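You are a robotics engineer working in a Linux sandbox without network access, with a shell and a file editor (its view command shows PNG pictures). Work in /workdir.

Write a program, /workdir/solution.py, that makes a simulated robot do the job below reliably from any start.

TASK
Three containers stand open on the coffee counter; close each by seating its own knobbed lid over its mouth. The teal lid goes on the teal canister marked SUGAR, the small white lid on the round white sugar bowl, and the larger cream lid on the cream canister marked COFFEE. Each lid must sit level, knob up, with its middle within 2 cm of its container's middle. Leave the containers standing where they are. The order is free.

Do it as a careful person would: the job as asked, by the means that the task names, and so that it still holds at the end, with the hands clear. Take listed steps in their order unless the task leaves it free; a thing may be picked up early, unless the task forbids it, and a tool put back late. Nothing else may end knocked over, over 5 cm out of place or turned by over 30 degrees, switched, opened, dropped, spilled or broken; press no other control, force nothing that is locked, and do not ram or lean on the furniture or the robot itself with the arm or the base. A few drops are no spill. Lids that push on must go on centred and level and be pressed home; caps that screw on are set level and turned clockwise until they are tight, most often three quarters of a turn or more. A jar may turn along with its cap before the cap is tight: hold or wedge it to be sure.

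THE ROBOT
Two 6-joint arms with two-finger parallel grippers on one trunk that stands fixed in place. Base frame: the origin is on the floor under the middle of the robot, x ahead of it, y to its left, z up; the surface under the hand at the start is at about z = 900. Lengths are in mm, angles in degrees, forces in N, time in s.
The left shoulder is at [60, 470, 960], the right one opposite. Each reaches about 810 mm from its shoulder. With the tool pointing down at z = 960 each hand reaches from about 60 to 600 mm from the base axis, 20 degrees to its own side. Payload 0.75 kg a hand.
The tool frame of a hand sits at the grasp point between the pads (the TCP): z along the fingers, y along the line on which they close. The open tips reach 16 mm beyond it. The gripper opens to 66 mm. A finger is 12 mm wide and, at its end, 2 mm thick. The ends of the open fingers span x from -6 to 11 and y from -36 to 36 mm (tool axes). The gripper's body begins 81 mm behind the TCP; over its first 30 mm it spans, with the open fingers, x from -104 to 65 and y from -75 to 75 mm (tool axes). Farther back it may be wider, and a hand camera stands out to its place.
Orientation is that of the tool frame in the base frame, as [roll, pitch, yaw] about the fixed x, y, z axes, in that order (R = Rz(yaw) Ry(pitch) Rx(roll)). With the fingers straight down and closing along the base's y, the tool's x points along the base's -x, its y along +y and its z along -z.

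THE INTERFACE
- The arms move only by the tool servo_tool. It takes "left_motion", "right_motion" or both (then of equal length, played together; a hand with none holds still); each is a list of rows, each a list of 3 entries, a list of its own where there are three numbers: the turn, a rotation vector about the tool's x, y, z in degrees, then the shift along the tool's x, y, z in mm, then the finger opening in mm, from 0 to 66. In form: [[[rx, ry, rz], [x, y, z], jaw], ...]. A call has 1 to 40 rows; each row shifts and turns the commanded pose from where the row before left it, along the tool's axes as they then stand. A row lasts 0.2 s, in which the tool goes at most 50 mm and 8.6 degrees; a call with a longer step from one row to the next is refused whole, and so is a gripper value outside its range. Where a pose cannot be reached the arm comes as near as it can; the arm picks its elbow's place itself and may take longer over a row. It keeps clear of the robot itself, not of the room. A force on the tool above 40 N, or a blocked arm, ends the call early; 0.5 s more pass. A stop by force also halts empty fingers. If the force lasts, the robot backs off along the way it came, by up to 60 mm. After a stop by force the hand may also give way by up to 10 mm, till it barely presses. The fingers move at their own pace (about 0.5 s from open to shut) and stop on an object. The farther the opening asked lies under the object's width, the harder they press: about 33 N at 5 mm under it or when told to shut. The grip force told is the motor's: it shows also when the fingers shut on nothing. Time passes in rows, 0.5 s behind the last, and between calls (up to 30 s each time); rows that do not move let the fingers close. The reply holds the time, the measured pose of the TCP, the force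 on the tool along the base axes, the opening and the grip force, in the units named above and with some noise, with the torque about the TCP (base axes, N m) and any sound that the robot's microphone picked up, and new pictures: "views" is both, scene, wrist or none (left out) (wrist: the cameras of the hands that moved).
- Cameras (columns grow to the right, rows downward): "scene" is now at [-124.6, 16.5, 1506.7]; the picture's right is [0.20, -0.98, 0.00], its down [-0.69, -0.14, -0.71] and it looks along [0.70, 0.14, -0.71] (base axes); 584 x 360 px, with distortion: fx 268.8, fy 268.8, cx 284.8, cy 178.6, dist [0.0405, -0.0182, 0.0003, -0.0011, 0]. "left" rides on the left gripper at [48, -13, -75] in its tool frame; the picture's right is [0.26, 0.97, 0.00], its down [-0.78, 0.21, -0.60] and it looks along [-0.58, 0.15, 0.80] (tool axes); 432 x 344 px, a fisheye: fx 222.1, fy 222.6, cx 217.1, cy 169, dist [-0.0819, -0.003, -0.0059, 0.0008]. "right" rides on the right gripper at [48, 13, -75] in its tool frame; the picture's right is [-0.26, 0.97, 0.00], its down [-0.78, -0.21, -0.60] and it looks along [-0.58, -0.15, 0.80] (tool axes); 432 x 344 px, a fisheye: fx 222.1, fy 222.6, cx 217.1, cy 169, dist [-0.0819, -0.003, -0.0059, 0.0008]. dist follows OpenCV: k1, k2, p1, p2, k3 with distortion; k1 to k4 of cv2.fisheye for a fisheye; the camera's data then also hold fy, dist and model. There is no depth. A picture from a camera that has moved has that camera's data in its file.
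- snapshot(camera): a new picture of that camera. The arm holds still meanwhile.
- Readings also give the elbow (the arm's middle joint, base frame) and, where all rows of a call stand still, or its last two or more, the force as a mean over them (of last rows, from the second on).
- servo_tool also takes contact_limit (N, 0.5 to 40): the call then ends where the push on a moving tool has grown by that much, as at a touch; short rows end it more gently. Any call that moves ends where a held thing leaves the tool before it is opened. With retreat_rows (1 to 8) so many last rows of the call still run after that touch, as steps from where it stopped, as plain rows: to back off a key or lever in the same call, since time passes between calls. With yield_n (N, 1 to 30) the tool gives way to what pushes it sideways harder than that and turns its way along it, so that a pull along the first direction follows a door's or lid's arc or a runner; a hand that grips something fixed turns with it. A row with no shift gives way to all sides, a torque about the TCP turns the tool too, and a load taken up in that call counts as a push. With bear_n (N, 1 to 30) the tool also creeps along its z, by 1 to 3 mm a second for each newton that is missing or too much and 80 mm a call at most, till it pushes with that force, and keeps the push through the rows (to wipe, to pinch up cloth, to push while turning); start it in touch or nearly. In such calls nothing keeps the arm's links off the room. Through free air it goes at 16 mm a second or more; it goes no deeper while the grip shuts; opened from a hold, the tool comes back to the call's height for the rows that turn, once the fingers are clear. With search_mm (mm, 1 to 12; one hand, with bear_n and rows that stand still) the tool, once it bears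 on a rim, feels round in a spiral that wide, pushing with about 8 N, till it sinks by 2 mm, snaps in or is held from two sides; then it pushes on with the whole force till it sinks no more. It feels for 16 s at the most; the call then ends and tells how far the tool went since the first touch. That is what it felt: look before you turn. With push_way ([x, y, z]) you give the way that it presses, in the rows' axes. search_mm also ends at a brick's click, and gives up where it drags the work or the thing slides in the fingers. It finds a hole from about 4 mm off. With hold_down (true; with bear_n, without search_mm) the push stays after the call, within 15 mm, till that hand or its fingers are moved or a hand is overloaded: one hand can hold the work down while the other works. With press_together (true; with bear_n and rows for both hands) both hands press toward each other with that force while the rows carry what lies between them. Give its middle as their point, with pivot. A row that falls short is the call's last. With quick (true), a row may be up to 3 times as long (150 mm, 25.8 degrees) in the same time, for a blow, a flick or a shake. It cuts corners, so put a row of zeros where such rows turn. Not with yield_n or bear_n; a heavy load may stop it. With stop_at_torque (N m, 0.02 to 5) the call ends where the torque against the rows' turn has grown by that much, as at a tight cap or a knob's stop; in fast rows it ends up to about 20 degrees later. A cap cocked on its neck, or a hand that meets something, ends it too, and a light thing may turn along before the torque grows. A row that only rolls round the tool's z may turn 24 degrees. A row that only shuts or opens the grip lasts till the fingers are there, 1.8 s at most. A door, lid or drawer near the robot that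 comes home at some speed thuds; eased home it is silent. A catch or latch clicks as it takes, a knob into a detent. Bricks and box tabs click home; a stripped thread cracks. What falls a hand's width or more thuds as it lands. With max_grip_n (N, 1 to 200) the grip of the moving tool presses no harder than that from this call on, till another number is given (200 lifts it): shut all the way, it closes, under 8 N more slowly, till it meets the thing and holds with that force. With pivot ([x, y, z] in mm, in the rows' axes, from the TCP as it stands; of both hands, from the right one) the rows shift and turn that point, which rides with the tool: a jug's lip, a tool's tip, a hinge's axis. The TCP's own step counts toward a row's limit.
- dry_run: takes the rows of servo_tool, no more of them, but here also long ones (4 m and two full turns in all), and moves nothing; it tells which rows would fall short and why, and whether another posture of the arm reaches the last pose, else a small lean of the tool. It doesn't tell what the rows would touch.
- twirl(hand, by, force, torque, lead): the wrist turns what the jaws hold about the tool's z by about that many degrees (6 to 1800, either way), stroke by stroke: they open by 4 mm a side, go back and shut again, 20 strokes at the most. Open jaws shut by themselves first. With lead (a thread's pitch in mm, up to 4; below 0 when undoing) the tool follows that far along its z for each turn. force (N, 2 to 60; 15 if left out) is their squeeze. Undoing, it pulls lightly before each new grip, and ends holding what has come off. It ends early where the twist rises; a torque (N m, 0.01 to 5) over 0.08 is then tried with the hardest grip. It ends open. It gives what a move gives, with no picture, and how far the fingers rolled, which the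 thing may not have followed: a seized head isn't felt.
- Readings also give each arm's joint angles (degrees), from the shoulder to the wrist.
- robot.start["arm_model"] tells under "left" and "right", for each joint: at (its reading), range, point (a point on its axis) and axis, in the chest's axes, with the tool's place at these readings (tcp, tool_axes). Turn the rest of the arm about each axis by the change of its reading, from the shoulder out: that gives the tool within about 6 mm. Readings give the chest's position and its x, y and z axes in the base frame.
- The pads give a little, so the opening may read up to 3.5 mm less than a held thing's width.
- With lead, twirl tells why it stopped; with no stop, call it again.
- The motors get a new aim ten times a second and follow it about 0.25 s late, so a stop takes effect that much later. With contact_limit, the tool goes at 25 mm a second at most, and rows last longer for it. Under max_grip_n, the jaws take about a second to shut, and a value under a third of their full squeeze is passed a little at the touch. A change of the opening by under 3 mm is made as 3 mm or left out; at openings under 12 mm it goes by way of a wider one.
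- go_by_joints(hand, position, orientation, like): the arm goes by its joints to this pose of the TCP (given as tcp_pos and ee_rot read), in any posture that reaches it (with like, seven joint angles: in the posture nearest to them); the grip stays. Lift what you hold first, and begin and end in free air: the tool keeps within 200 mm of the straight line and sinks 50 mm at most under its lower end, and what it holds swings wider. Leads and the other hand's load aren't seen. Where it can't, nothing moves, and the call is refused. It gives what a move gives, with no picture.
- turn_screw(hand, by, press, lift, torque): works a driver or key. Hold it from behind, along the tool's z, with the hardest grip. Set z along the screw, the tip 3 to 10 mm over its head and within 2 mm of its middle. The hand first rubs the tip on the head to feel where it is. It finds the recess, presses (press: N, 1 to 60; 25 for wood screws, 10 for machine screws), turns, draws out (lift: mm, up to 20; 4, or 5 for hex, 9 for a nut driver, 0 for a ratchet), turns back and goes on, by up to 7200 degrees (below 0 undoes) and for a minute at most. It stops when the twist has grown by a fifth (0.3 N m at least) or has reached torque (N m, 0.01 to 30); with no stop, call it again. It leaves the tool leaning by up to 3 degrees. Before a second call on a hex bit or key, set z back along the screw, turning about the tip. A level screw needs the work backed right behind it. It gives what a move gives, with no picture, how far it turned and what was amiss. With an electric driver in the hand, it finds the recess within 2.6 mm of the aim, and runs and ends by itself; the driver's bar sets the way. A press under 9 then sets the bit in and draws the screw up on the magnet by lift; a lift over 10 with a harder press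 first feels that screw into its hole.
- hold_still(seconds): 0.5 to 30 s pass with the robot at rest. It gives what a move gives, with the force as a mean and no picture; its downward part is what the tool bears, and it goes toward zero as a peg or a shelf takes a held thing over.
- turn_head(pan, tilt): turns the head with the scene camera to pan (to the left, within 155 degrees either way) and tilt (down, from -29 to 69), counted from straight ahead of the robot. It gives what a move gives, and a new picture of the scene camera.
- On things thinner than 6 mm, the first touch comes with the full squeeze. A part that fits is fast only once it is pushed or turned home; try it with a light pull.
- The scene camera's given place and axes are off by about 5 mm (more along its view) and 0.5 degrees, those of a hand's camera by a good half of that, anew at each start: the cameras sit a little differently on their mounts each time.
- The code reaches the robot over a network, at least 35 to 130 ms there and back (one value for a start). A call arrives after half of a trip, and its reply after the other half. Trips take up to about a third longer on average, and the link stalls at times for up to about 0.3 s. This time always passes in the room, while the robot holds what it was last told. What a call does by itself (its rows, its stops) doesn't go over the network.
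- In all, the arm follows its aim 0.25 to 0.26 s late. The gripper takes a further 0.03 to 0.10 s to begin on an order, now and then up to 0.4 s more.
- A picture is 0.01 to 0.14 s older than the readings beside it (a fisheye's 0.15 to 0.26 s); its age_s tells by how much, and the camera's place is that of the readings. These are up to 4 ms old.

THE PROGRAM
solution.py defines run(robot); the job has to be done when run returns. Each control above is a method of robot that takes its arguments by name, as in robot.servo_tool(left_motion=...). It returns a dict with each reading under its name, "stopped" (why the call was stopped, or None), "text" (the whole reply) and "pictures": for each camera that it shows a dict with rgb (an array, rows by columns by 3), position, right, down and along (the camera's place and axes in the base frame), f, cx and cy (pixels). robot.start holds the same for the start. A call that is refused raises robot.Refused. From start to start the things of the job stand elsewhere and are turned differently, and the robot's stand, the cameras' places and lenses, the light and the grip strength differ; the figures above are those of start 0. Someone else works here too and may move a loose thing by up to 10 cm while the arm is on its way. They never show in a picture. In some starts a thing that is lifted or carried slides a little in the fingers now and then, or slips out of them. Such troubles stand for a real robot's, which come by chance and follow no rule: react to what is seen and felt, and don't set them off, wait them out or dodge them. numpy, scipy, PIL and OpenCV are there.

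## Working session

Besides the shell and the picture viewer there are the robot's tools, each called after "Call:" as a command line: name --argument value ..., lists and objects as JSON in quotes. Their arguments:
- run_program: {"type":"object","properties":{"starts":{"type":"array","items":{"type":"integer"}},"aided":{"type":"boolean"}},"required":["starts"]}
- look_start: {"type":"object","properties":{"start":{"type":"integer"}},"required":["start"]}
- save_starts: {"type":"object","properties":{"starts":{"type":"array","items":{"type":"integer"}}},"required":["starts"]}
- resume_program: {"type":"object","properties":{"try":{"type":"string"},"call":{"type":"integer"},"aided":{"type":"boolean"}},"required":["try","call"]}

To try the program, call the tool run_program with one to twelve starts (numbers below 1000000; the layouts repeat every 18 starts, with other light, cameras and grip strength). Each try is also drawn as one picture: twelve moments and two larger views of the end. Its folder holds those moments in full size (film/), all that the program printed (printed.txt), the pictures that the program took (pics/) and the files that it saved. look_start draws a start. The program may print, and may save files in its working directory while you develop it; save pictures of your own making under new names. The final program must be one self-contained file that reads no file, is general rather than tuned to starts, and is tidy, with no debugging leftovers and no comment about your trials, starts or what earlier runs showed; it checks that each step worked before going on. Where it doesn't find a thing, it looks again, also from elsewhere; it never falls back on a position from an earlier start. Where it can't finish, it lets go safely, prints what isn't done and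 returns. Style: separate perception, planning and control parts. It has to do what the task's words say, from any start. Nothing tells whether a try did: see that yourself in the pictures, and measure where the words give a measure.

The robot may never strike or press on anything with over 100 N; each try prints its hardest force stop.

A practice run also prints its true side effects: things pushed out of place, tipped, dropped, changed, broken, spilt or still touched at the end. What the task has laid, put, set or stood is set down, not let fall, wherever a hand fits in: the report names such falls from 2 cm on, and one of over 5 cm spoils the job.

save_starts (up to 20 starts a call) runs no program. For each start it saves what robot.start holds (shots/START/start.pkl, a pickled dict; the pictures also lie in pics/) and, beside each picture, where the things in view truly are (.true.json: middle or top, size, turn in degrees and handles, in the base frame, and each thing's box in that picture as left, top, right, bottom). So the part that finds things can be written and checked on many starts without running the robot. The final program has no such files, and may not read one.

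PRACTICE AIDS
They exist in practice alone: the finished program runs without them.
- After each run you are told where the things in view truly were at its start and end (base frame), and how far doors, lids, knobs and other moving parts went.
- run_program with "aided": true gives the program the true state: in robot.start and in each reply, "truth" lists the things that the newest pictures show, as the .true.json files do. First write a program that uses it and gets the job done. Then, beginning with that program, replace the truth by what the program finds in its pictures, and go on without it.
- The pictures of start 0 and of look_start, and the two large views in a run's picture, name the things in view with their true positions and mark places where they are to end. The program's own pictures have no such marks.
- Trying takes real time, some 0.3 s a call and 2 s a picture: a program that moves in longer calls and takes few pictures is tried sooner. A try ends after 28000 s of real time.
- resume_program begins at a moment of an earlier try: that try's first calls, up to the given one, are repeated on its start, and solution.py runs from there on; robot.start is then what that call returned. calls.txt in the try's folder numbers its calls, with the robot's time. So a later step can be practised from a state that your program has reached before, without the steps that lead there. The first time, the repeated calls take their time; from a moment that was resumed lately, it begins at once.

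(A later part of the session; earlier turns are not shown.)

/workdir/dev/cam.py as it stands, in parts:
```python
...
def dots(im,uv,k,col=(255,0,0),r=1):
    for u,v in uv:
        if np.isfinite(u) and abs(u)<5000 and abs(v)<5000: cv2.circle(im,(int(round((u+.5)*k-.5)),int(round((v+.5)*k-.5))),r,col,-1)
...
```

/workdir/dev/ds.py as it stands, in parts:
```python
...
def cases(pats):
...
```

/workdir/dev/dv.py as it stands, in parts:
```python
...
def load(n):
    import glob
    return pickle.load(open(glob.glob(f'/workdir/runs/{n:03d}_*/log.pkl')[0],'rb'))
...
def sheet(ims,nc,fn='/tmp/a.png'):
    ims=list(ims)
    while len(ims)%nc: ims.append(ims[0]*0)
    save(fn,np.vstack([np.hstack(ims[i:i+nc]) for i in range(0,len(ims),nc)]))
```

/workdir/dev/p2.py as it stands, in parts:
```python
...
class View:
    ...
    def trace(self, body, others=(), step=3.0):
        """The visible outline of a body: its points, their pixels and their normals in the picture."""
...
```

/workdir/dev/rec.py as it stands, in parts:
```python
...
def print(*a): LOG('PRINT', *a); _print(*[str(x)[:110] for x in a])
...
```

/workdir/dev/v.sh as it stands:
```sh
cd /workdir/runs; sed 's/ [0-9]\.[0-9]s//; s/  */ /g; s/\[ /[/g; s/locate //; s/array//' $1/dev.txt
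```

```bash
cd /workdir/dev && sh v.sh 010_start2 | cut -c1-190 | head -215
```

```text
 0 mount [2.9 -3. 1.6]
 0 mount [1.5 0.5 -2.1]
 5 found SUGAR canister [342. 26.] 0.93; teal lid [334. 158.] 0.87; sugar bowl [503. -77.] 0.81; COFFEE canister [466. -248.] 0.80; white lid [307. -185.] 0.80; cream lid [326. -345.] 0.72
 5 found milk jug [537. 201.] 0.70
 5 plan white lid ('right', 30, 0.0, [0, 0]) t 8.40
 7 sugar bowl [481.8 -69.3 902.2] d [-21.5 7.7 2.2] ax [2.2 -1.9] 0.76 true [487.0, -81.0, 932.0] 0
 9 sugar bowl [484. -72.4 903.5] d [-0.1 -0.9 1.6] ax [1.1 -3.5] 0.82 true [487.0, -81.0, 932.0] 0
 10 settle [-0.1 0.4 -2.2] [-1. -2.5 26.3] [19. 18. 5.] 1012.50
 11 sugar bowl [484.2 -73.5 903.8] d [-0.1 -0.4 0.2] ax [1.2 -3.5] 0.83 true [487.0, -81.0, 932.0] 0
 13 white lid [290.4 -181.1 901.8] d [4. 0.6 -3.1] ax [2.6 -4. ] 0.87 true [296.0, -191.0, 918.0] 0
 15 white lid NONE [292.9 -185. 901. ] true [380.0, -164.0, 918.0] 0
 15 trouble the white lid is not where it was
 15 PRINT sugar bowl: the white lid is not where it was
 17 found SUGAR canister [342. 26.] 0.93; teal lid [334. 158.] 0.86; COFFEE canister [465. -247.] 0.80; white lid [393. -159.] 0.80; sugar bowl [504. -77.] 0.79; cream lid [326. -346.] 0.72
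 17 found milk jug [537. 201.] 0.70
 17 plan white lid ('right', 30, 1.7, [-45, 0]) t 35.20
 19 sugar bowl [482.7 -68.9 901.1] d [2.3 -1.5 -4.2] ax [1.9 -2.7] 0.78 true [487.0, -81.0, 932.0] 0
 21 sugar bowl [484.3 -72.3 903.4] d [-0.2 -0.9 2.9] ax [1. -3.6] 0.81 true [487.0, -81.0, 932.0] 0
 22 settle [-1. 0.3 -2.2] [-0.5 -1.8 26.3] [18. 18. 5.] 1012.70
 23 sugar bowl [484.6 -73.5 903.6] d [0.2 -0.4 0.1] ax [1.2 -3.5] 0.82 true [487.0, -81.0, 932.0] 0
 25 white lid [370.5 -157.3 893.1] d [-9.5 -2.1 -11.7] ax [3.2 -3.8] 0.83 true [380.0, -164.0, 918.0] 0
 27 white lid [373.1 -161. 896.2] d [-0.7 0.3 0.6] ax [2.4 -4.1] 0.88 true [380.0, -164.0, 918.0] 0
 28 settle [0.5 -1.1 -0.4] [1.7 -0.3 2. ] [1. 4. 7.] 948.60
 29 settle [0.8 -0.2 0.5] [-0.1 0.8 1.5] [3. 2. 7.] 945.40
 30 white lid [373.4 -161.8 896.4] d [-0.3 0.2 0.2] ax [2.2 -4. ] 0.83 true [380.0, -164.0, 918.0] 0
 31 settle [-0.2 -0.2 -0.6] [-0.1 0.3 1.3] [3. 3. 7.] 939.30
 32 settle [-0.4 -0.4 -0.5] [0.3 0.7 1.4] [2. 3. 7.] 937.30
 33 white lid [373.5 -162.8 896.3] d [-0.2 -0.4 0. ] ax [2.5 -4.1] 0.78 true [380.0, -164.0, 918.0] 0
 33 miss [-0.2 -0.4 0.2]
 35 white lid [373.4 -163.2 896.4] d [-0.9 -0.7 0.5] ax [3.4 -4. ] 0.90 true [381.0, -165.0, 918.0] 0 | knob [3.2 -0.7 8.7] gap 18.9
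 37 white lid [374.4 -163.7 988. ] d [0. -0.1 0.1] ax [1. -3.2] 0.86 true [380.0, -166.0, 1010.0] 2 | knob [3.4 -0.7 8.5] gap 18.9
 39 white lid [485.3 -77.4 989.7] d [0.8 -0.4 -0.2] ax [0.2 -2.9] 0.90 true [486.0, -79.0, 1004.0] 2 | knob [3.1 -1. 8.8] gap 18.9
 40 moved False 42 [-1.5 0.3 0. ] 0.83
 41 white lid [485.2 -77.4 989.7] d [-0. -0. -0.] ax [0.2 -2.9] 0.89 true [486.0, -79.0, 1004.0] 2 | knob [3.1 -1. 8.9] gap 18.9
 42 settle [-0.6 -1. -0.7] [2.4 -0.3 4.3] [2. 2. 6.] 1020.70
 43 settle [0.7 0.1 -1.2] [2. -0.1 5.7] [-2. -0. 4.] 1017.00
 44 white lid [486.5 -76.8 976.4] d [0. 0.1 -0.1] ax [1.6 -3.8] 0.88 true [487.0, -78.0, 990.0] 1 | knob [3.1 -0.9 9. ] gap 18.9
 45 settle [0.5 -1.2 -1.3] [0.1 1.3 5.4] [4. 4. 5.] 1012.30
 46 settle [0.1 -0.2 -1.7] [-0.2 1.3 6.4] [6. 5. 7.] 1009.80
 47 lower [-0. 1.7 2.4] [-0.7 -0.3 2.7] [8. 9. 10.] 1009.20
 48 lower [0.6 1.7 2.1] [-0.2 -2.6 0.9] [10. 11. 13.] 1008.30
 49 lower [0.6 -0.5 1.5] [-0.8 -2.2 -0.6] [3. 3. 8.] 1006.80
 50 lower [0.7 -0.6 3. ] [-1.4 -1.6 -3.6] [8. 6. 12.] 1006.80
 51 lower [0.3 -1.9 2.3] [-1.7 0.2 -5.9] [-4. -3. 7.] 1006.10
 52 lower [1.6 -0.9 3.3] [-1.7 2.6 -7.6] [-9. -11. 7.] 1006.40
 53 white lid [488.2 -74.7 966.4] d [0.4 3.2 0.6] ax [0.8 -8.4] 0.70 true [488.0, -78.0, 981.0] 4 | knob [2.1 -0.8 9.2] gap 18.9
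 53 proud 3.78 4.89 [2.4 2.4 3.9] False
 55 white lid [486.9 -76.3 985.6] d [-0.9 -1.2 0.5] ax [1.4 -7.9] 0.87 true [488.0, -79.0, 999.0] 4 | knob [2.8 -1.1 8.2] gap 18.9
 56 settle [0.5 -0.4 0.2] [1.4 2.1 10.8] [-14. -16. -7.] 1019.40
 57 settle [0.4 -0.3 1.2] [-0.6 1.1 4.1] [3. 3. 7.] 1018.40
 58 white lid [488.2 -77.7 978.9] d [-0.1 -0.1 -0.1] ax [0.9 -3.2] 0.92 true [490.0, -80.0, 994.0] 1 | knob [2.8 -1. 8.2] gap 18.9
 59 settle [-0.9 -0.2 -0.9] [1.2 0.2 4.9] [4. 4. 6.] 1012.80
 60 settle [-0.6 1.1 -0.4] [1.8 -1. 5.3] [3. 3. 6.] 1011.30
 61 settle [0.4 -0.1 0.4] [1.8 -1.4 5. ] [-0. 1. 4.] 1010.90
 62 lower [1.2 -1.3 0.2] [-0.5 1.3 4. ] [4. 2. 7.] 1008.10
 63 lower [-0.1 0.8 1.4] [-0.5 0.5 2.6] [3. 3. 6.] 1006.50
 64 lower [-0.3 0.9 1.3] [0.5 -1.1 1.4] [-1. 1. 8.] 1004.80
 65 lower [-0.1 1.2 2.9] [0.9 -2. -1.3] [3. 4. 10.] 1004.70
 66 lower [-0.1 1.4 3.2] [0.9 -3.5 -4.5] [8. 9. 16.] 1004.90
 67 lower [-0.7 1. 2.6] [1.5 -4.4 -7. ] [6. 8. 15.] 1004.50
 68 white lid [489.2 -76.4 965.6] d [1.9 -0.6 0.6] ax [-4. -3.] 0.79 true [489.0, -78.0, 980.0] 6 | knob [3.1 -0.6 7.4] gap 18.5
 68 proud 3.12 5.16 [3.4 0.7 3.1] False
 70 white lid [489. -76.3 983.4] d [0.6 0.1 -0.1] ax [-4.1 -3.5] 0.88 true [489.0, -78.0, 998.0] 6 | knob [3. -0.9 7.6] gap 18.5
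 71 settle [-1.4 1.7 1.8] [2.6 0.2 10.1] [-17. -16. -8.] 1020.00
 72 settle [-0. -0.3 -2.7] [1.7 -0.9 6.8] [-1. -0. 2.] 1014.60
 73 white lid [484.8 -75.8 975.2] d [0. 0. 0.1] ax [1.6 -3.7] 0.82 true [486.0, -78.0, 989.0] 0 | knob [2.9 -1.1 7.5] gap 18.5
 74 settle [0.6 -0.5 -0.9] [-0.7 1.1 7. ] [6. 4. 7.] 1011.20
 75 settle [-0. -0.1 -0.7] [-0.9 1. 7.1] [6. 4. 7.] 1009.70
 76 lower [0.5 0.9 1.3] [-1.2 0.3 5.2] [7. 5. 8.] 1008.00
 77 lower [0.5 0.9 3. ] [-1.3 -0.3 2.4] [8. 6. 9.] 1008.00
 78 lower [0.7 1.1 2.1] [-2. -1.5 0.3] [8. 8. 12.] 1007.10
 79 lower [-0.8 -0.2 3.1] [1. 0.7 3.1] [-12. -11. -2.] 1007.20
 80 white lid [482.9 -75.6 968.1] d [-1.7 0. 0.3] ax [4. -3.7] 0.81 true [485.0, -78.0, 983.0] 2 | knob [2.8 -1. 7.3] gap 18.5
 80 proud 5.41 2.87 [-3. 1.6 5.6] False
 82 white lid [483.6 -76.8 982.6] d [1.2 -1. -0.1] ax [2. -1.7] 0.88 true [485.0, -79.0, 997.0] 2 | knob [2.8 -1. 7.3] gap 18.5
 83 settle [-0.5 0.6 -1.3] [-0.9 -2.9 26.8] [18. 17. 5.] 1016.40
 84 white lid [483.9 -78.4 977.1] d [-0. -0. 0.] ax [1.5 -3.3] 0.86 true [485.0, -80.0, 991.0] 1 | knob [2.9 -1. 7.3] gap 18.5
 85 settle [-0.1 -0.6 0.7] [-0.5 -2.6 26.4] [18. 16. 4.] 1013.10
 86 settle [-0.2 -0.6 -0.4] [-0.3 -2. 26.8] [18. 18. 3.] 1011.00
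 87 lower [-0.1 -0.7 0.4] [1.7 0.3 5.5] [-6. -5. 2.] 1008.40
 88 lower [1.1 0.2 2.2] [-1.2 0.8 0.9] [6. 6. 10.] 1007.60
 89 lower [0.6 -0.4 2.5] [-1.9 1.2 -1.6] [-7. -7. 3.] 1007.10
 90 lower [0.6 -0.1 2.9] [-2.5 1.3 -4.5] [6. 3. 12.] 1007.00
 91 white lid [483.7 -80.4 967.9] d [-1.7 -1.4 0.1] ax [3.8 -0.5] 0.85 true [486.0, -81.0, 982.0] 4 | knob [2.7 -0.7 7.3] gap 18.5
 91 proud 5.54 4.01 [-2.1 -3.2 5.4] False
 93 white lid [483.2 -80.5 983.1] d [-0. -0.4 -0. ] ax [4.5 0.5] 0.87 true [485.0, -82.0, 997.0] 5 | knob [2.5 -0.9 7.4] gap 18.5
 94 settle [-1.2 -1.6 0.5] [-1.4 -1.2 27. ] [17. 16. 4.] 1018.10
 95 settle [-0.5 0.3 -2.3] [2.3 1.3 10.4] [-13. -11. -6.] 1014.00
 96 white lid [486.8 -73.9 970.2] d [0.3 0.2 -4.9] ax [1. -3.1] 0.88 true [488.0, -75.0, 984.0] 1 | knob [5.2 -0.8 11.6] gap 18.5
 97 settle [-0.1 0.7 0.6] [0.6 -1.5 4. ] [6. 6. 7.] 1013.70
 98 lower [0.8 0.5 0.4] [-0.1 -1.9 3.7] [10. 9. 11.] 1011.10
 99 lower [0.7 0.8 3. ] [0.2 -1.8 1.6] [7. 8. 12.] 1011.10
100 lower [0.4 0.4 2.8] [-1.1 -1.2 -1.2] [0. 0. 8.] 1010.90
101 lower [-0.1 -0.5 2.2] [1.4 1.5 3.2] [-12. -12. -2.] 1010.10
102 white lid [488.4 -72.8 967.3] d [1. 2. 0.8] ax [-1.9 -8.1] 0.75 true [488.0, -75.0, 980.0] 5 | knob [5.4 -0.7 10.8] gap 18.5
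102 proud 4.54 5.49 [2.6 4.3 4.8] False
104 white lid [488.3 -73.4 983.2] d [0.2 0.1 -0.1] ax [-1.5 -7.8] 0.89 true [488.0, -76.0, 996.0] 5 | knob [5.1 -0.9 11.1] gap 18.5
105 settle [-0.1 -1.4 2.9] [1.4 2.7 9.6] [-17. -16. -7.] 1025.00
106 settle [0.8 0.7 2.1] [1.7 3. 8.3] [-5. -6. 0.] 1023.80
107 settle [-0.6 0.6 -3.4] [0.6 0.9 6.6] [5. 3. 6.] 1017.90
108 white lid [481.9 -76.7 974.6] d [-0.1 -0.1 0.1] ax [0.8 -3.7] 0.77 true [483.0, -79.0, 989.0] 1 | knob [5.4 -0.7 10.8] gap 18.5
109 settle [-1.4 0.6 1.9] [2.4 -0.3 5. ] [-0. 2. 5.] 1017.80
110 settle [-1.5 -0.2 -3.1] [3.9 -0.1 8.1] [-17. -13. -6.] 1012.70
111 lower [1. 0.6 2.1] [1.3 -2.1 0.4] [10. 8. 12.] 1011.80
112 lower [2.2 1.2 2.1] [-1. -3.3 -1.8] [15. 14. 16.] 1010.90
113 lower [0.1 0.8 3.2] [-2.5 -2.6 -4.9] [10. 10. 13.] 1011.10
114 lower [-0.3 1.2 2.9] [-2.3 -3.8 -7.8] [11. 12. 14.] 1011.00
115 white lid [478.7 -77.7 968.3] d [-3.4 -1.9 0.6] ax [7.4 0.1] 0.80 true [482.0, -79.0, 982.0] 7 | knob [4.9 -0.7 10.6] gap 18.5
115 proud 5.64 7.23 [-7.1 -0.6 5.8] False
117 white lid [479.1 -78.7 984.2] d [-0. -0.1 0. ] ax [7.8 0.4] 0.88 true [482.0, -80.0, 998.0] 7 | knob [4.9 -0.8 10.6] gap 18.5
118 settle [-3.7 -1.5 0.1] [-1.1 -1.9 26.2] [16. 15. 3.] 1021.90
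119 settle [-0.7 -1.7 -2.5] [3.6 3.5 11.5] [-14. -13. -4.] 1017.50
120 white lid [486.5 -81.8 974.9] d [0.2 -0. -0.1] ax [1.1 -3.4] 0.88 true [487.0, -83.0, 989.0] 1 | knob [4.9 -0.8 10.7] gap 18.5
121 settle [0.9 -0.2 0.7] [3.3 3.2 10.8] [-13. -13. -4.] 1016.00
122 settle [0.8 0.9 0.1] [0.7 0.6 5.5] [4. 4. 6.] 1014.90
123 settle [-0.1 0.4 -0.6] [0.7 0. 5.9] [-1. -2. 1.] 1013.50
124 lower [-0.1 1. 1.2] [0.7 -1.1 3.2] [6. 7. 9.] 1011.70
125 lower [0.1 1.6 2.1] [0.6 -2.7 1.1] [10. 10. 11.] 1010.80
126 lower [0.2 2. 2.5] [0.4 -4.7 -1.7] [11. 14. 14.] 1010.30
127 lower [-0.6 1.3 2.3] [1. -6.1 -4. ] [1. 4. 6.] 1009.60
128 lower [-0.4 1.1 3. ] [1.3 -7.2 -6.9] [6. 10. 11.] 1009.60
129 white lid [486.5 -81.8 967.4] d [-0.7 -3.4 0.7] ax [2.6 2.1] 0.76 true [487.0, -81.0, 981.0] 6 | knob [4.3 -1. 10.3] gap 18.5
129 proud 5.21 5.83 [0.6 -4.6 4.9] False
129 trouble the white lid does not sink in
131 white lid [484.7 -76.7 988.6] d [-0.4 -0.2 -0. ] ax [3.1 -3.3] 0.83 true [485.0, -77.0, 1001.0] 1 | knob [4.4 -0.9 10.2] gap 18.5
133 white lid [374.9 -161. 927.9] d [-0.2 0.2 -0.1] ax [3.7 -4.1] 0.84 true [383.0, -161.0, 951.0] 0 | knob [4.5 -0.5 10.3] gap 18.5
134 lower [0.6 0.7 -0.2] [-0.2 0.8 1.6] [2. 3. 7.] 966.70
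135 lower [-0.3 0.4 -0.3] [0.1 0.4 2. ] [3. 2. 6.] 963.40
136 lower [-0.6 -0.3 0.1] [1.6 0.8 1.9] [1. 4. 6.] 960.50
137 lower [-0.7 0.7 -0.2] [2.3 0.2 2.1] [-2. 0. 5.] 957.30
138 lower [-0.5 0.9 0. ] [2.6 -1.1 1.6] [-0. 4. 6.] 954.30
139 lower [1.1 -1.3 0.3] [1.6 -0. 1.2] [0. 2. 5.] 951.60
140 lower [0.1 0.2 0.5] [0.2 1.1 0.7] [1. 3. 5.] 949.10
141 lower [-1.3 0.6 0.2] [1.5 0.4 0.5] [2. 3. 5.] 946.30
142 lower [-0.6 0.7 -1.3] [2.1 -0.3 1.8] [1. 4. 6.] 942.00
143 lower [-0. -0.1 -0.2] [2. -0.2 1.6] [0. 5. 6.] 938.80
144 lower [0.5 0.3 2. ] [1.5 -0.5 -0.4] [0. -1. 7.] 937.80
145 lower [0.8 0.1 2.5] [-0.5 0.7 -2.9] [2. 1. 10.] 937.30
146 lower [0.8 0.4 2.2] [-1.3 0.2 -5.1] [-1. -4. 12.] 936.50
147 lower [0.8 0.4 3. ] [-2.1 -0.2 -8.1] [-2. -5. 11.] 936.50
150 PRINT sugar bowl: the white lid does not sink in
152 found SUGAR canister [342. 26.] 0.92; teal lid [334. 158.] 0.86; sugar bowl [504. -74.] 0.81; white lid [398. -155.] 0.80; COFFEE canister [465. -247.] 0.80; cream lid [326. -346.] 0.72
152 found milk jug [537. 201.] 0.69
152 plan cream lid ('right', 30, 0.0, [0, 0]) t 222.50
154 COFFEE canister [451.7 -234.4 901. ] d [18.4 7.7 -1.2] ax [-0.1 -4.4] 0.90 true [453.0, -251.0, 945.0] 0
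156 COFFEE canister [452.3 -239.3 900.3] d [0.7 -0.6 1.2] ax [-0.1 -4.5] 0.90 true [453.0, -251.0, 945.0] 0
157 settle [-1.3 0.6 -1.9] [2.4 -0.9 2.2] [2. 2. 7.] 1042.30
158 settle [-0.4 -1.3 -2.1] [2.2 0. 2.3] [1. 2. 8.] 1037.40
159 COFFEE canister [452.4 -240.8 900.9] d [0.2 -0.1 0.5] ax [0. -4.4] 0.89 true [453.0, -251.0, 945.0] 0
161 cream lid [319.6 -338.8 900. ] d [5.8 1.4 -2.3] ax [-0.2 -3.8] 0.80 true [320.0, -350.0, 922.0] 0
163 cream lid [319.5 -344.4 899.9] d [0.1 -2.1 1.5] ax [-0.2 -3.9] 0.80 true [320.0, -350.0, 922.0] 0
164 settle [-0.7 -1.5 -2.5] [2. 0.3 1.5] [-1. 1. 8.] 956.90
165 cream lid [319.7 -345.6 900.3] d [0.3 -0.3 0.3] ax [-0.3 -3.8] 0.81 true [320.0, -350.0, 922.0] 0
166 settle [-0.7 -1.4 -2. ] [1.9 0.9 1.1] [-0. 2. 9.] 949.30
167 settle [-1. 1. -1.6] [2.5 1. 2.9] [-2. 0. 6.] 946.90
168 cream lid [319.7 -346.3 900.2] d [0. 0. 0.] ax [-0.5 -3.9] 0.82 true [320.0, -350.0, 922.0] 0
168 miss [-1. -2. -1.1]
170 cream lid [320.7 -345.2 900.5] d [-0.1 -0.6 -1. ] ax [-0.5 -4.2] 0.88 true [321.0, -349.0, 922.0] 0 | knob [3.2 -0.7 8.2] gap 20.0
172 cream lid [318.8 -346.1 1010.2] d [0.1 -0.1 -0.1] ax [0.8 -4.2] 0.80 true [320.0, -352.0, 1032.0] 0 | knob [2.7 -1. 8.6] gap 20.0
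174 cream lid [449.8 -247.1 1010.4] d [-1.2 2.6 -0.6] ax [1.9 -7.8] 0.85 true [451.0, -252.0, 1031.0] 4 | knob [3.4 -0.7 9.2] gap 20.0
175 moved False 43 [-1.9 0.7 0. ] 0.81
176 cream lid [449.9 -247.1 1010.4] d [0. 0. 0.] ax [1.9 -7.8] 0.85 true [451.0, -252.0, 1031.0] 4 | knob [3.4 -0.7 9.2] gap 20.0
177 settle [-1.2 -0.9 -4.1] [1.9 2.3 4.2] [4. 1. 8.] 1047.10
178 cream lid [450.9 -248.3 998.3] d [0.2 0. -0.1] ax [0.3 -4.8] 0.83 true [452.0, -252.0, 1020.0] 1 | knob [3.4 -0.8 9.3] gap 20.0
179 settle [-1.7 -0.5 -5.1] [2.3 2. 4.3] [-2. -2. 4.] 1038.70
180 lower [-1.5 0.3 -2.8] [2.4 -0. 2.8] [1. 2. 7.] 1032.90
181 lower [-1.5 -0.9 -2.4] [2.9 0.3 2.4] [2. 4. 7.] 1027.50
182 TEXT heard: snap
182 lower [-1.1 -0.6 0.3] [2.5 0.1 -1.1] [-1. 0. 10.] 1024.80
183 cream lid [451.4 -248. 975.9] d [0.1 0. 0. ] ax [-0.1 -4.5] 0.82 true [452.0, -252.0, 998.0] 1 | knob [3.4 -0.7 9.3] gap 19.6
183 proud -0.97 0.14 [-1. -1.2 -1.1] True
188 cream lid [451. -240.9 976.5] d [-1.5 5.8 -0.5] ax [0.4 -3.8] 0.78 true [451.0, -248.0, 997.0] 0
188 after (([-1.5, 5.8, -0.5]), 0.669306794687959)
190 found SUGAR canister [342. 26.] 0.93; teal lid [334. 158.] 0.87; sugar bowl [504. -74.] 0.80; white lid [398. -155.] 0.79; closed COFFEE canister [462. -244.] 0.71
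190 found milk jug [537. 201.] 0.69
190 plan teal lid ('left', 30, 0.0, [0, 0]) t 279.10
192 SUGAR canister [334. 25.2 893. ] d [-8.4 -0.4 -7. ] ax [-0.3 -1.3] 0.84 true [330.0, 19.0, 945.0] 0
194 SUGAR canister [335.2 25.9 895.7] d [1.5 2. 1.8] ax [-0.4 -2.1] 0.87 true [330.0, 19.0, 945.0] 0
195 settle [-0.5 -0.2 -0.5] [1.4 -0.4 2.2] [-0. -2. 6.] 1040.70
196 settle [0.2 0.5 -0.4] [1.1 -0.5 1.8] [0. 1. 5.] 1035.70
197 SUGAR canister [334.3 24.7 895.5] d [-0.7 -0.5 -0.1] ax [-0.2 -2. ] 0.83 true [330.0, 19.0, 945.0] 0
199 teal lid [323.5 153.3 893.3] d [-1.4 -3.6 -1.1] ax [-0.2 -1.9] 0.97 true [320.0, 150.0, 922.0] 0
201 teal lid [324.8 153.1 895.2] d [1.5 1.5 0.9] ax [-0.3 -1.9] 0.89 true [320.0, 150.0, 922.0] 0
202 settle [1.2 -0.3 1. ] [0.7 -0.6 0.9] [1. 0. 7.] 956.30
203 settle [-0.3 -0. 0.2] [1. -0.6 0.6] [-1. -1. 6.] 951.90
204 teal lid [324.1 152.4 895.6] d [-0.6 -0.2 0.5] ax [-0.3 -1.8] 0.88 true [320.0, 150.0, 922.0] 0
205 settle [0.2 -0. 1. ] [1.1 0.2 -0.8] [-1. -2. 7.] 947.70
206 settle [0.4 1. -2.5] [0.4 -1.3 1.8] [-3. 7. 0.] 942.60
207 teal lid [324.5 152.6 895.7] d [0.5 0.4 0.1] ax [-0.4 -1.9] 0.86 true [320.0, 150.0, 922.0] 0
207 miss [-0.8 -0.3 -0.9]
209 teal lid [325.8 152.3 895.7] d [0.4 0.5 -1.3] ax [-0.5 -1.6] 0.88 true [321.0, 150.0, 922.0] 0 | knob [3.4 0.8 8.8] gap 20.0
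211 teal lid [324.7 151.3 1007.7] d [-0.1 -0.1 0.2] ax [-0. -1.9] 0.84 true [321.0, 148.0, 1034.0] 1 | knob [3.4 0.8 8.5] gap 20.0
213 teal lid [334.1 20.7 1009. ] d [-0.1 0.2 -0.1] ax [-0.2 -2.2] 0.91 true [329.0, 18.0, 1035.0] 1 | knob [3.3 0.6 8.7] gap 20.0
214 moved False 51 [-0.9 -0.3 0. ] 0.92
215 teal lid [334.1 20.7 1009. ] d [0. -0. -0.] ax [-0.1 -2.2] 0.92 true [329.0, 18.0, 1035.0] 1 | knob [3.3 0.7 8.7] gap 20.0
216 settle [-1.2 -0.3 1.6] [1.2 0.3 2.8] [1. -3. 7.] 1048.70
217 settle [0. 0.4 0.6] [1.2 -0.1 2.3] [1. -2. 7.] 1044.70
218 settle [0.6 -0.4 -1.7] [0.5 0.3 4.1] [0. -4. 6.] 1041.00
219 teal lid [334.7 20.8 992.8] d [-0. -0. -0.] ax [-0.2 -2. ] 0.90 true [330.0, 18.0, 1019.0] 1 | knob [3.3 0.7 8.8] gap 20.0
220 settle [-0.6 0.3 -0.5] [1.1 0.4 4.6] [2. -4. 6.] 1037.70
221 lower [0.3 0.3 1.7] [0.8 0.1 2.9] [-0. -1. 6.] 1036.40
222 lower [-0.2 0.5 0.4] [1. -0.4 2.5] [-0. 0. 5.] 1033.80
223 lower [0. -0.4 -0.3] [1. -0. 2.8] [1. -2. 7.] 1030.50
224 lower [0.4 -0.2 0.7] [0.5 0.1 2.1] [1. -2. 6.] 1028.20
225 lower [0. 0.5 -0.6] [0.5 -0.4 2.7] [3. -3. 6.] 1024.60
226 lower [0.2 0.2 0.9] [0.3 -0.7 1.2] [2. -2. 7.] 1022.50
227 lower [0.1 0. 2.5] [0.2 -0.7 -1.3] [-1. 0. 7.] 1022.00
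228 TEXT heard: snap
228 lower [0.4 0.3 1.4] [-0.3 -1. -2.7] [-8. 11. 1.] 1020.40
229 teal lid [335.1 22. 972.1] d [0.7 0.3 -0.2] ax [-1.4 -2.1] 0.91 true [330.0, 19.0, 998.0] 1 | knob [3.5 0.7 8.9] gap 20.0
229 proud 0.31 1.28 [1. -0. 0.3] True
234 teal lid [335. 22.9 970.5] d [0.9 0.8 -1.3] ax [-0.5 -1.9] 0.91 true [330.0, 19.0, 998.0] 0
234 after (([0.9, 0.8, -1.3]), 0.3052055533207626)
236 found sugar bowl [504. -74.] 0.80; closed SUGAR canister [343. 26.] 0.80; white lid [398. -155.] 0.78; closed COFFEE canister [461. -244.] 0.72
236 found milk jug [537. 201.] 0.70
```

```bash
cd /workdir/dev && for s in 2 7 14; do echo == $s; sh v.sh 010_start$s | grep -E "plan|proud|after|miss|PRINT|STOP" | cut -c1-150 | tail -n 14; done
cat > tr.py <<'E'
import sys,pickle,numpy as np
d=sys.argv[1]; l=pickle.load(open(f'../runs/{d}/log.pkl','rb')); last={}
lo,hi=(int(sys.argv[2]),int(sys.argv[3])) if len(sys.argv)>2 else (0,9999)
seen=[]
for i,(n,r) in enumerate(l):
    o=''
    for t in r.get('truth',[]):
        if t['name'] in('sugar bowl','canister','lid','sugar bowl lid'):
            key=(t['name'],tuple(t['centre']),t.get('tilt'))
            if key not in seen[-12:]: o+=f" {t['name']} {[int(x) for x in t['centre']]} {t.get('tilt')};"
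            seen.append(key)
    if o and lo<=i<=hi: print(i,o)
E
python3 tr.py 010_start2 38 135
```

```text
== 2
129 proud 5.21 5.83 [0.6 -4.6 4.9] False
150 PRINT sugar bowl: the white lid does not sink in
152 plan cream lid ('right', 30, 0.0, [0, 0]) t 222.50
168 miss [-1. -2. -1.1]
183 proud -0.97 0.14 [-1. -1.2 -1.1] True
188 after (([-1.5, 5.8, -0.5]), 0.669306794687959)
190 plan teal lid ('left', 30, 0.0, [0, 0]) t 279.10
207 miss [-0.8 -0.3 -0.9]
229 proud 0.31 1.28 [1. -0. 0.3] True
234 after (([0.9, 0.8, -1.3]), 0.3052055533207626)
236 plan white lid ('right', 36, 2.2, [-45, -15]) t 347.90
253 miss [-0.3 -0.5 -0.5]
270 proud -0.01 0.92 [0.5 0. -0. ] False
275 after (([-2.2, 2.6, 0.2]), 0.4020305991739675)
== 7
 5 plan white lid ('right', 48, 4.5, [30, -15]) t 11.90
 21 miss [1.9 0.3 -1.7]
 39 proud 0.26 0.49 [0.9 -0.4 0.3] False
 44 after (([3.7, 1.8, 1.2]), 1.3625228115698111)
 46 plan cream lid ('right', 30, 0.0, [0, 0]) t 85.30
 63 miss [-1.2 -0. -0.7]
 80 proud -0.18 0.48 [0.7 -0.9 -0.2] True
 85 after (([3.4, -1.4, 0.3]), 0.551219105360897)
 87 plan teal lid ('left', 30, 0.0, [0, 0]) t 150.40
105 miss [-1.8 -0.1 -1.4]
124 proud -0.29 0.47 [1.4 -0.3 -0.3] True
129 after (([-0.4, -2.7, -1.2]), 0.15443620523522564)
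== 14
 5 plan white lid ('right', 36, 1.5, [0, 0]) t 12.20
 24 miss [-0.2 -0.1 0.2]
 42 proud 0.92 0.42 [-0.1 0.2 0.9] False
 47 after (([1.5, 1.3, -0.4]), 0.5281340441999111)
 49 plan cream lid ('right', 30, 0.0, [0, 0]) t 85.60
 66 miss [-0.3 -0. 0.1]
 86 proud -0.34 0.59 [1.4 0.6 -0.4] True
 91 after (([1.6, -0.1, -1.7]), 0.6055883516577023)
 93 plan teal lid ('left', 30, 0.0, [0, 0]) t 151.80
111 miss [-1.5 -1.5 -1.6]
131 proud 0.03 0.22 [1.1 -2.7 0. ] True
136 after (([6.3, 1.1, -1. ]), 0.36891385130540844)
38  sugar bowl lid [486, -79, 1004] 2;
42  sugar bowl lid [486, -80, 994] 1;
43  sugar bowl lid [487, -78, 990] 1;
45  sugar bowl lid [487, -80, 986] 1;
46  sugar bowl lid [486, -79, 983] 1; sugar bowl [487, -81, 933] 0;
47  sugar bowl lid [487, -77, 983] 1; sugar bowl [487, -80, 934] 2;
48  sugar bowl lid [487, -76, 982] 3; sugar bowl [487, -79, 934] 3;
49  sugar bowl lid [487, -78, 981] 4; sugar bowl [487, -80, 933] 2;
51  sugar bowl lid [487, -80, 980] 5; sugar bowl [487, -81, 933] 1;
52  sugar bowl lid [488, -78, 981] 4;
53  sugar bowl [487, -80, 933] 1;
54  sugar bowl lid [488, -79, 999] 4; sugar bowl [487, -79, 932] 0;
56  sugar bowl lid [490, -80, 994] 1;
59  sugar bowl lid [489, -79, 988] 1;
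60  sugar bowl lid [489, -78, 986] 1;
61  sugar bowl lid [490, -79, 986] 1;
62  sugar bowl lid [490, -80, 983] 1;
63  sugar bowl lid [490, -78, 982] 3; sugar bowl [488, -79, 933] 0;
64  sugar bowl lid [490, -78, 980] 6; sugar bowl [488, -78, 933] 1;
66  sugar bowl [489, -78, 933] 0;
67  sugar bowl lid [489, -78, 980] 6; sugar bowl [488, -78, 933] 0;
69  sugar bowl lid [489, -78, 998] 6; sugar bowl [488, -78, 932] 0;
71  sugar bowl lid [485, -76, 995] 1;
72  sugar bowl lid [486, -78, 989] 0;
74  sugar bowl lid [487, -79, 986] 1;
75  sugar bowl lid [486, -78, 985] 1;
76  sugar bowl lid [486, -77, 983] 0; sugar bowl [488, -78, 933] 0;
77  sugar bowl lid [486, -77, 983] 1;
78  sugar bowl lid [486, -77, 982] 2; sugar bowl [488, -77, 933] 1;
79  sugar bowl lid [485, -78, 983] 2;
81  sugar bowl lid [485, -79, 997] 2; sugar bowl [488, -78, 932] 0;
83  sugar bowl lid [485, -80, 991] 1;
85  sugar bowl lid [486, -82, 988] 1;
86  sugar bowl lid [486, -81, 986] 1;
87  sugar bowl lid [485, -82, 983] 1;
88  sugar bowl lid [487, -81, 982] 2;
89  sugar bowl lid [486, -82, 982] 4; sugar bowl [488, -79, 933] 2;
90  sugar bowl lid [486, -81, 982] 4; sugar bowl [488, -79, 933] 1;
92  sugar bowl lid [485, -82, 997] 5; sugar bowl [487, -78, 932] 0;
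94  sugar bowl lid [487, -77, 992] 1;
95  sugar bowl lid [488, -75, 984] 1;
97  sugar bowl lid [488, -75, 983] 1;
98  sugar bowl lid [488, -74, 981] 4; sugar bowl [488, -76, 933] 2;
100  sugar bowl lid [488, -74, 981] 5;
101  sugar bowl lid [488, -75, 980] 5; sugar bowl [488, -77, 933] 1;
103  sugar bowl lid [488, -76, 996] 5; sugar bowl [488, -76, 932] 0;
105  sugar bowl lid [484, -81, 996] 1;
106  sugar bowl lid [485, -79, 994] 1;
107  sugar bowl lid [483, -79, 989] 1;
109  sugar bowl lid [483, -79, 988] 1;
110  sugar bowl lid [482, -80, 983] 1;
111  sugar bowl lid [484, -79, 982] 3;
112  sugar bowl lid [485, -79, 982] 6; sugar bowl [488, -76, 933] 0;
113  sugar bowl lid [483, -79, 982] 6; sugar bowl [487, -77, 933] 2;
114  sugar bowl lid [482, -79, 982] 7; sugar bowl [487, -77, 934] 2;
116  sugar bowl lid [482, -80, 998] 7; sugar bowl [488, -77, 932] 0;
118  sugar bowl lid [484, -83, 993] 1;
119  sugar bowl lid [487, -83, 989] 1;
121  sugar bowl lid [489, -81, 987] 1;
122  sugar bowl lid [489, -80, 986] 1;
123  sugar bowl lid [488, -81, 984] 1;
124  sugar bowl lid [487, -80, 983] 1;
125  sugar bowl lid [488, -80, 982] 4; sugar bowl [488, -77, 933] 0;
126  sugar bowl lid [488, -80, 982] 5;
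127  sugar bowl lid [487, -81, 981] 6; sugar bowl [488, -77, 933] 1;
128  sugar bowl [488, -78, 933] 1;
130  sugar bowl lid [485, -77, 1001] 1; sugar bowl [487, -78, 932] 0;
132  sugar bowl lid [383, -161, 951] 0;
134  sugar bowl lid [385, -161, 948] 1;
135  sugar bowl lid [384, -161, 945] 2;
```

```bash
cd /workdir/dev && cat > f5.py <<'E'
from ds import *
C=cases(['010_start2'])
ims=[]
for c in C:
    i=int(c['id'].split(':')[1])
    if i in (21,23,41,44,53,243):
        v=c['view']; im=up((255*(np.clip(v.rgb-25,0,255)/255)**.8).astype('u1'),3); dots(im,v.trace(c['fit'])[1],3,(255,0,0),2)
        im=cv2.resize(np.ascontiguousarray(im[::-1,::-1]),(648,516),interpolation=cv2.INTER_AREA); cv2.putText(im,c['id'],(3,14),0,.5,(255,255,0),1); ims.append(im)
sheet(ims,3)
E
python3 f5.py
```

```text
(no output)
```

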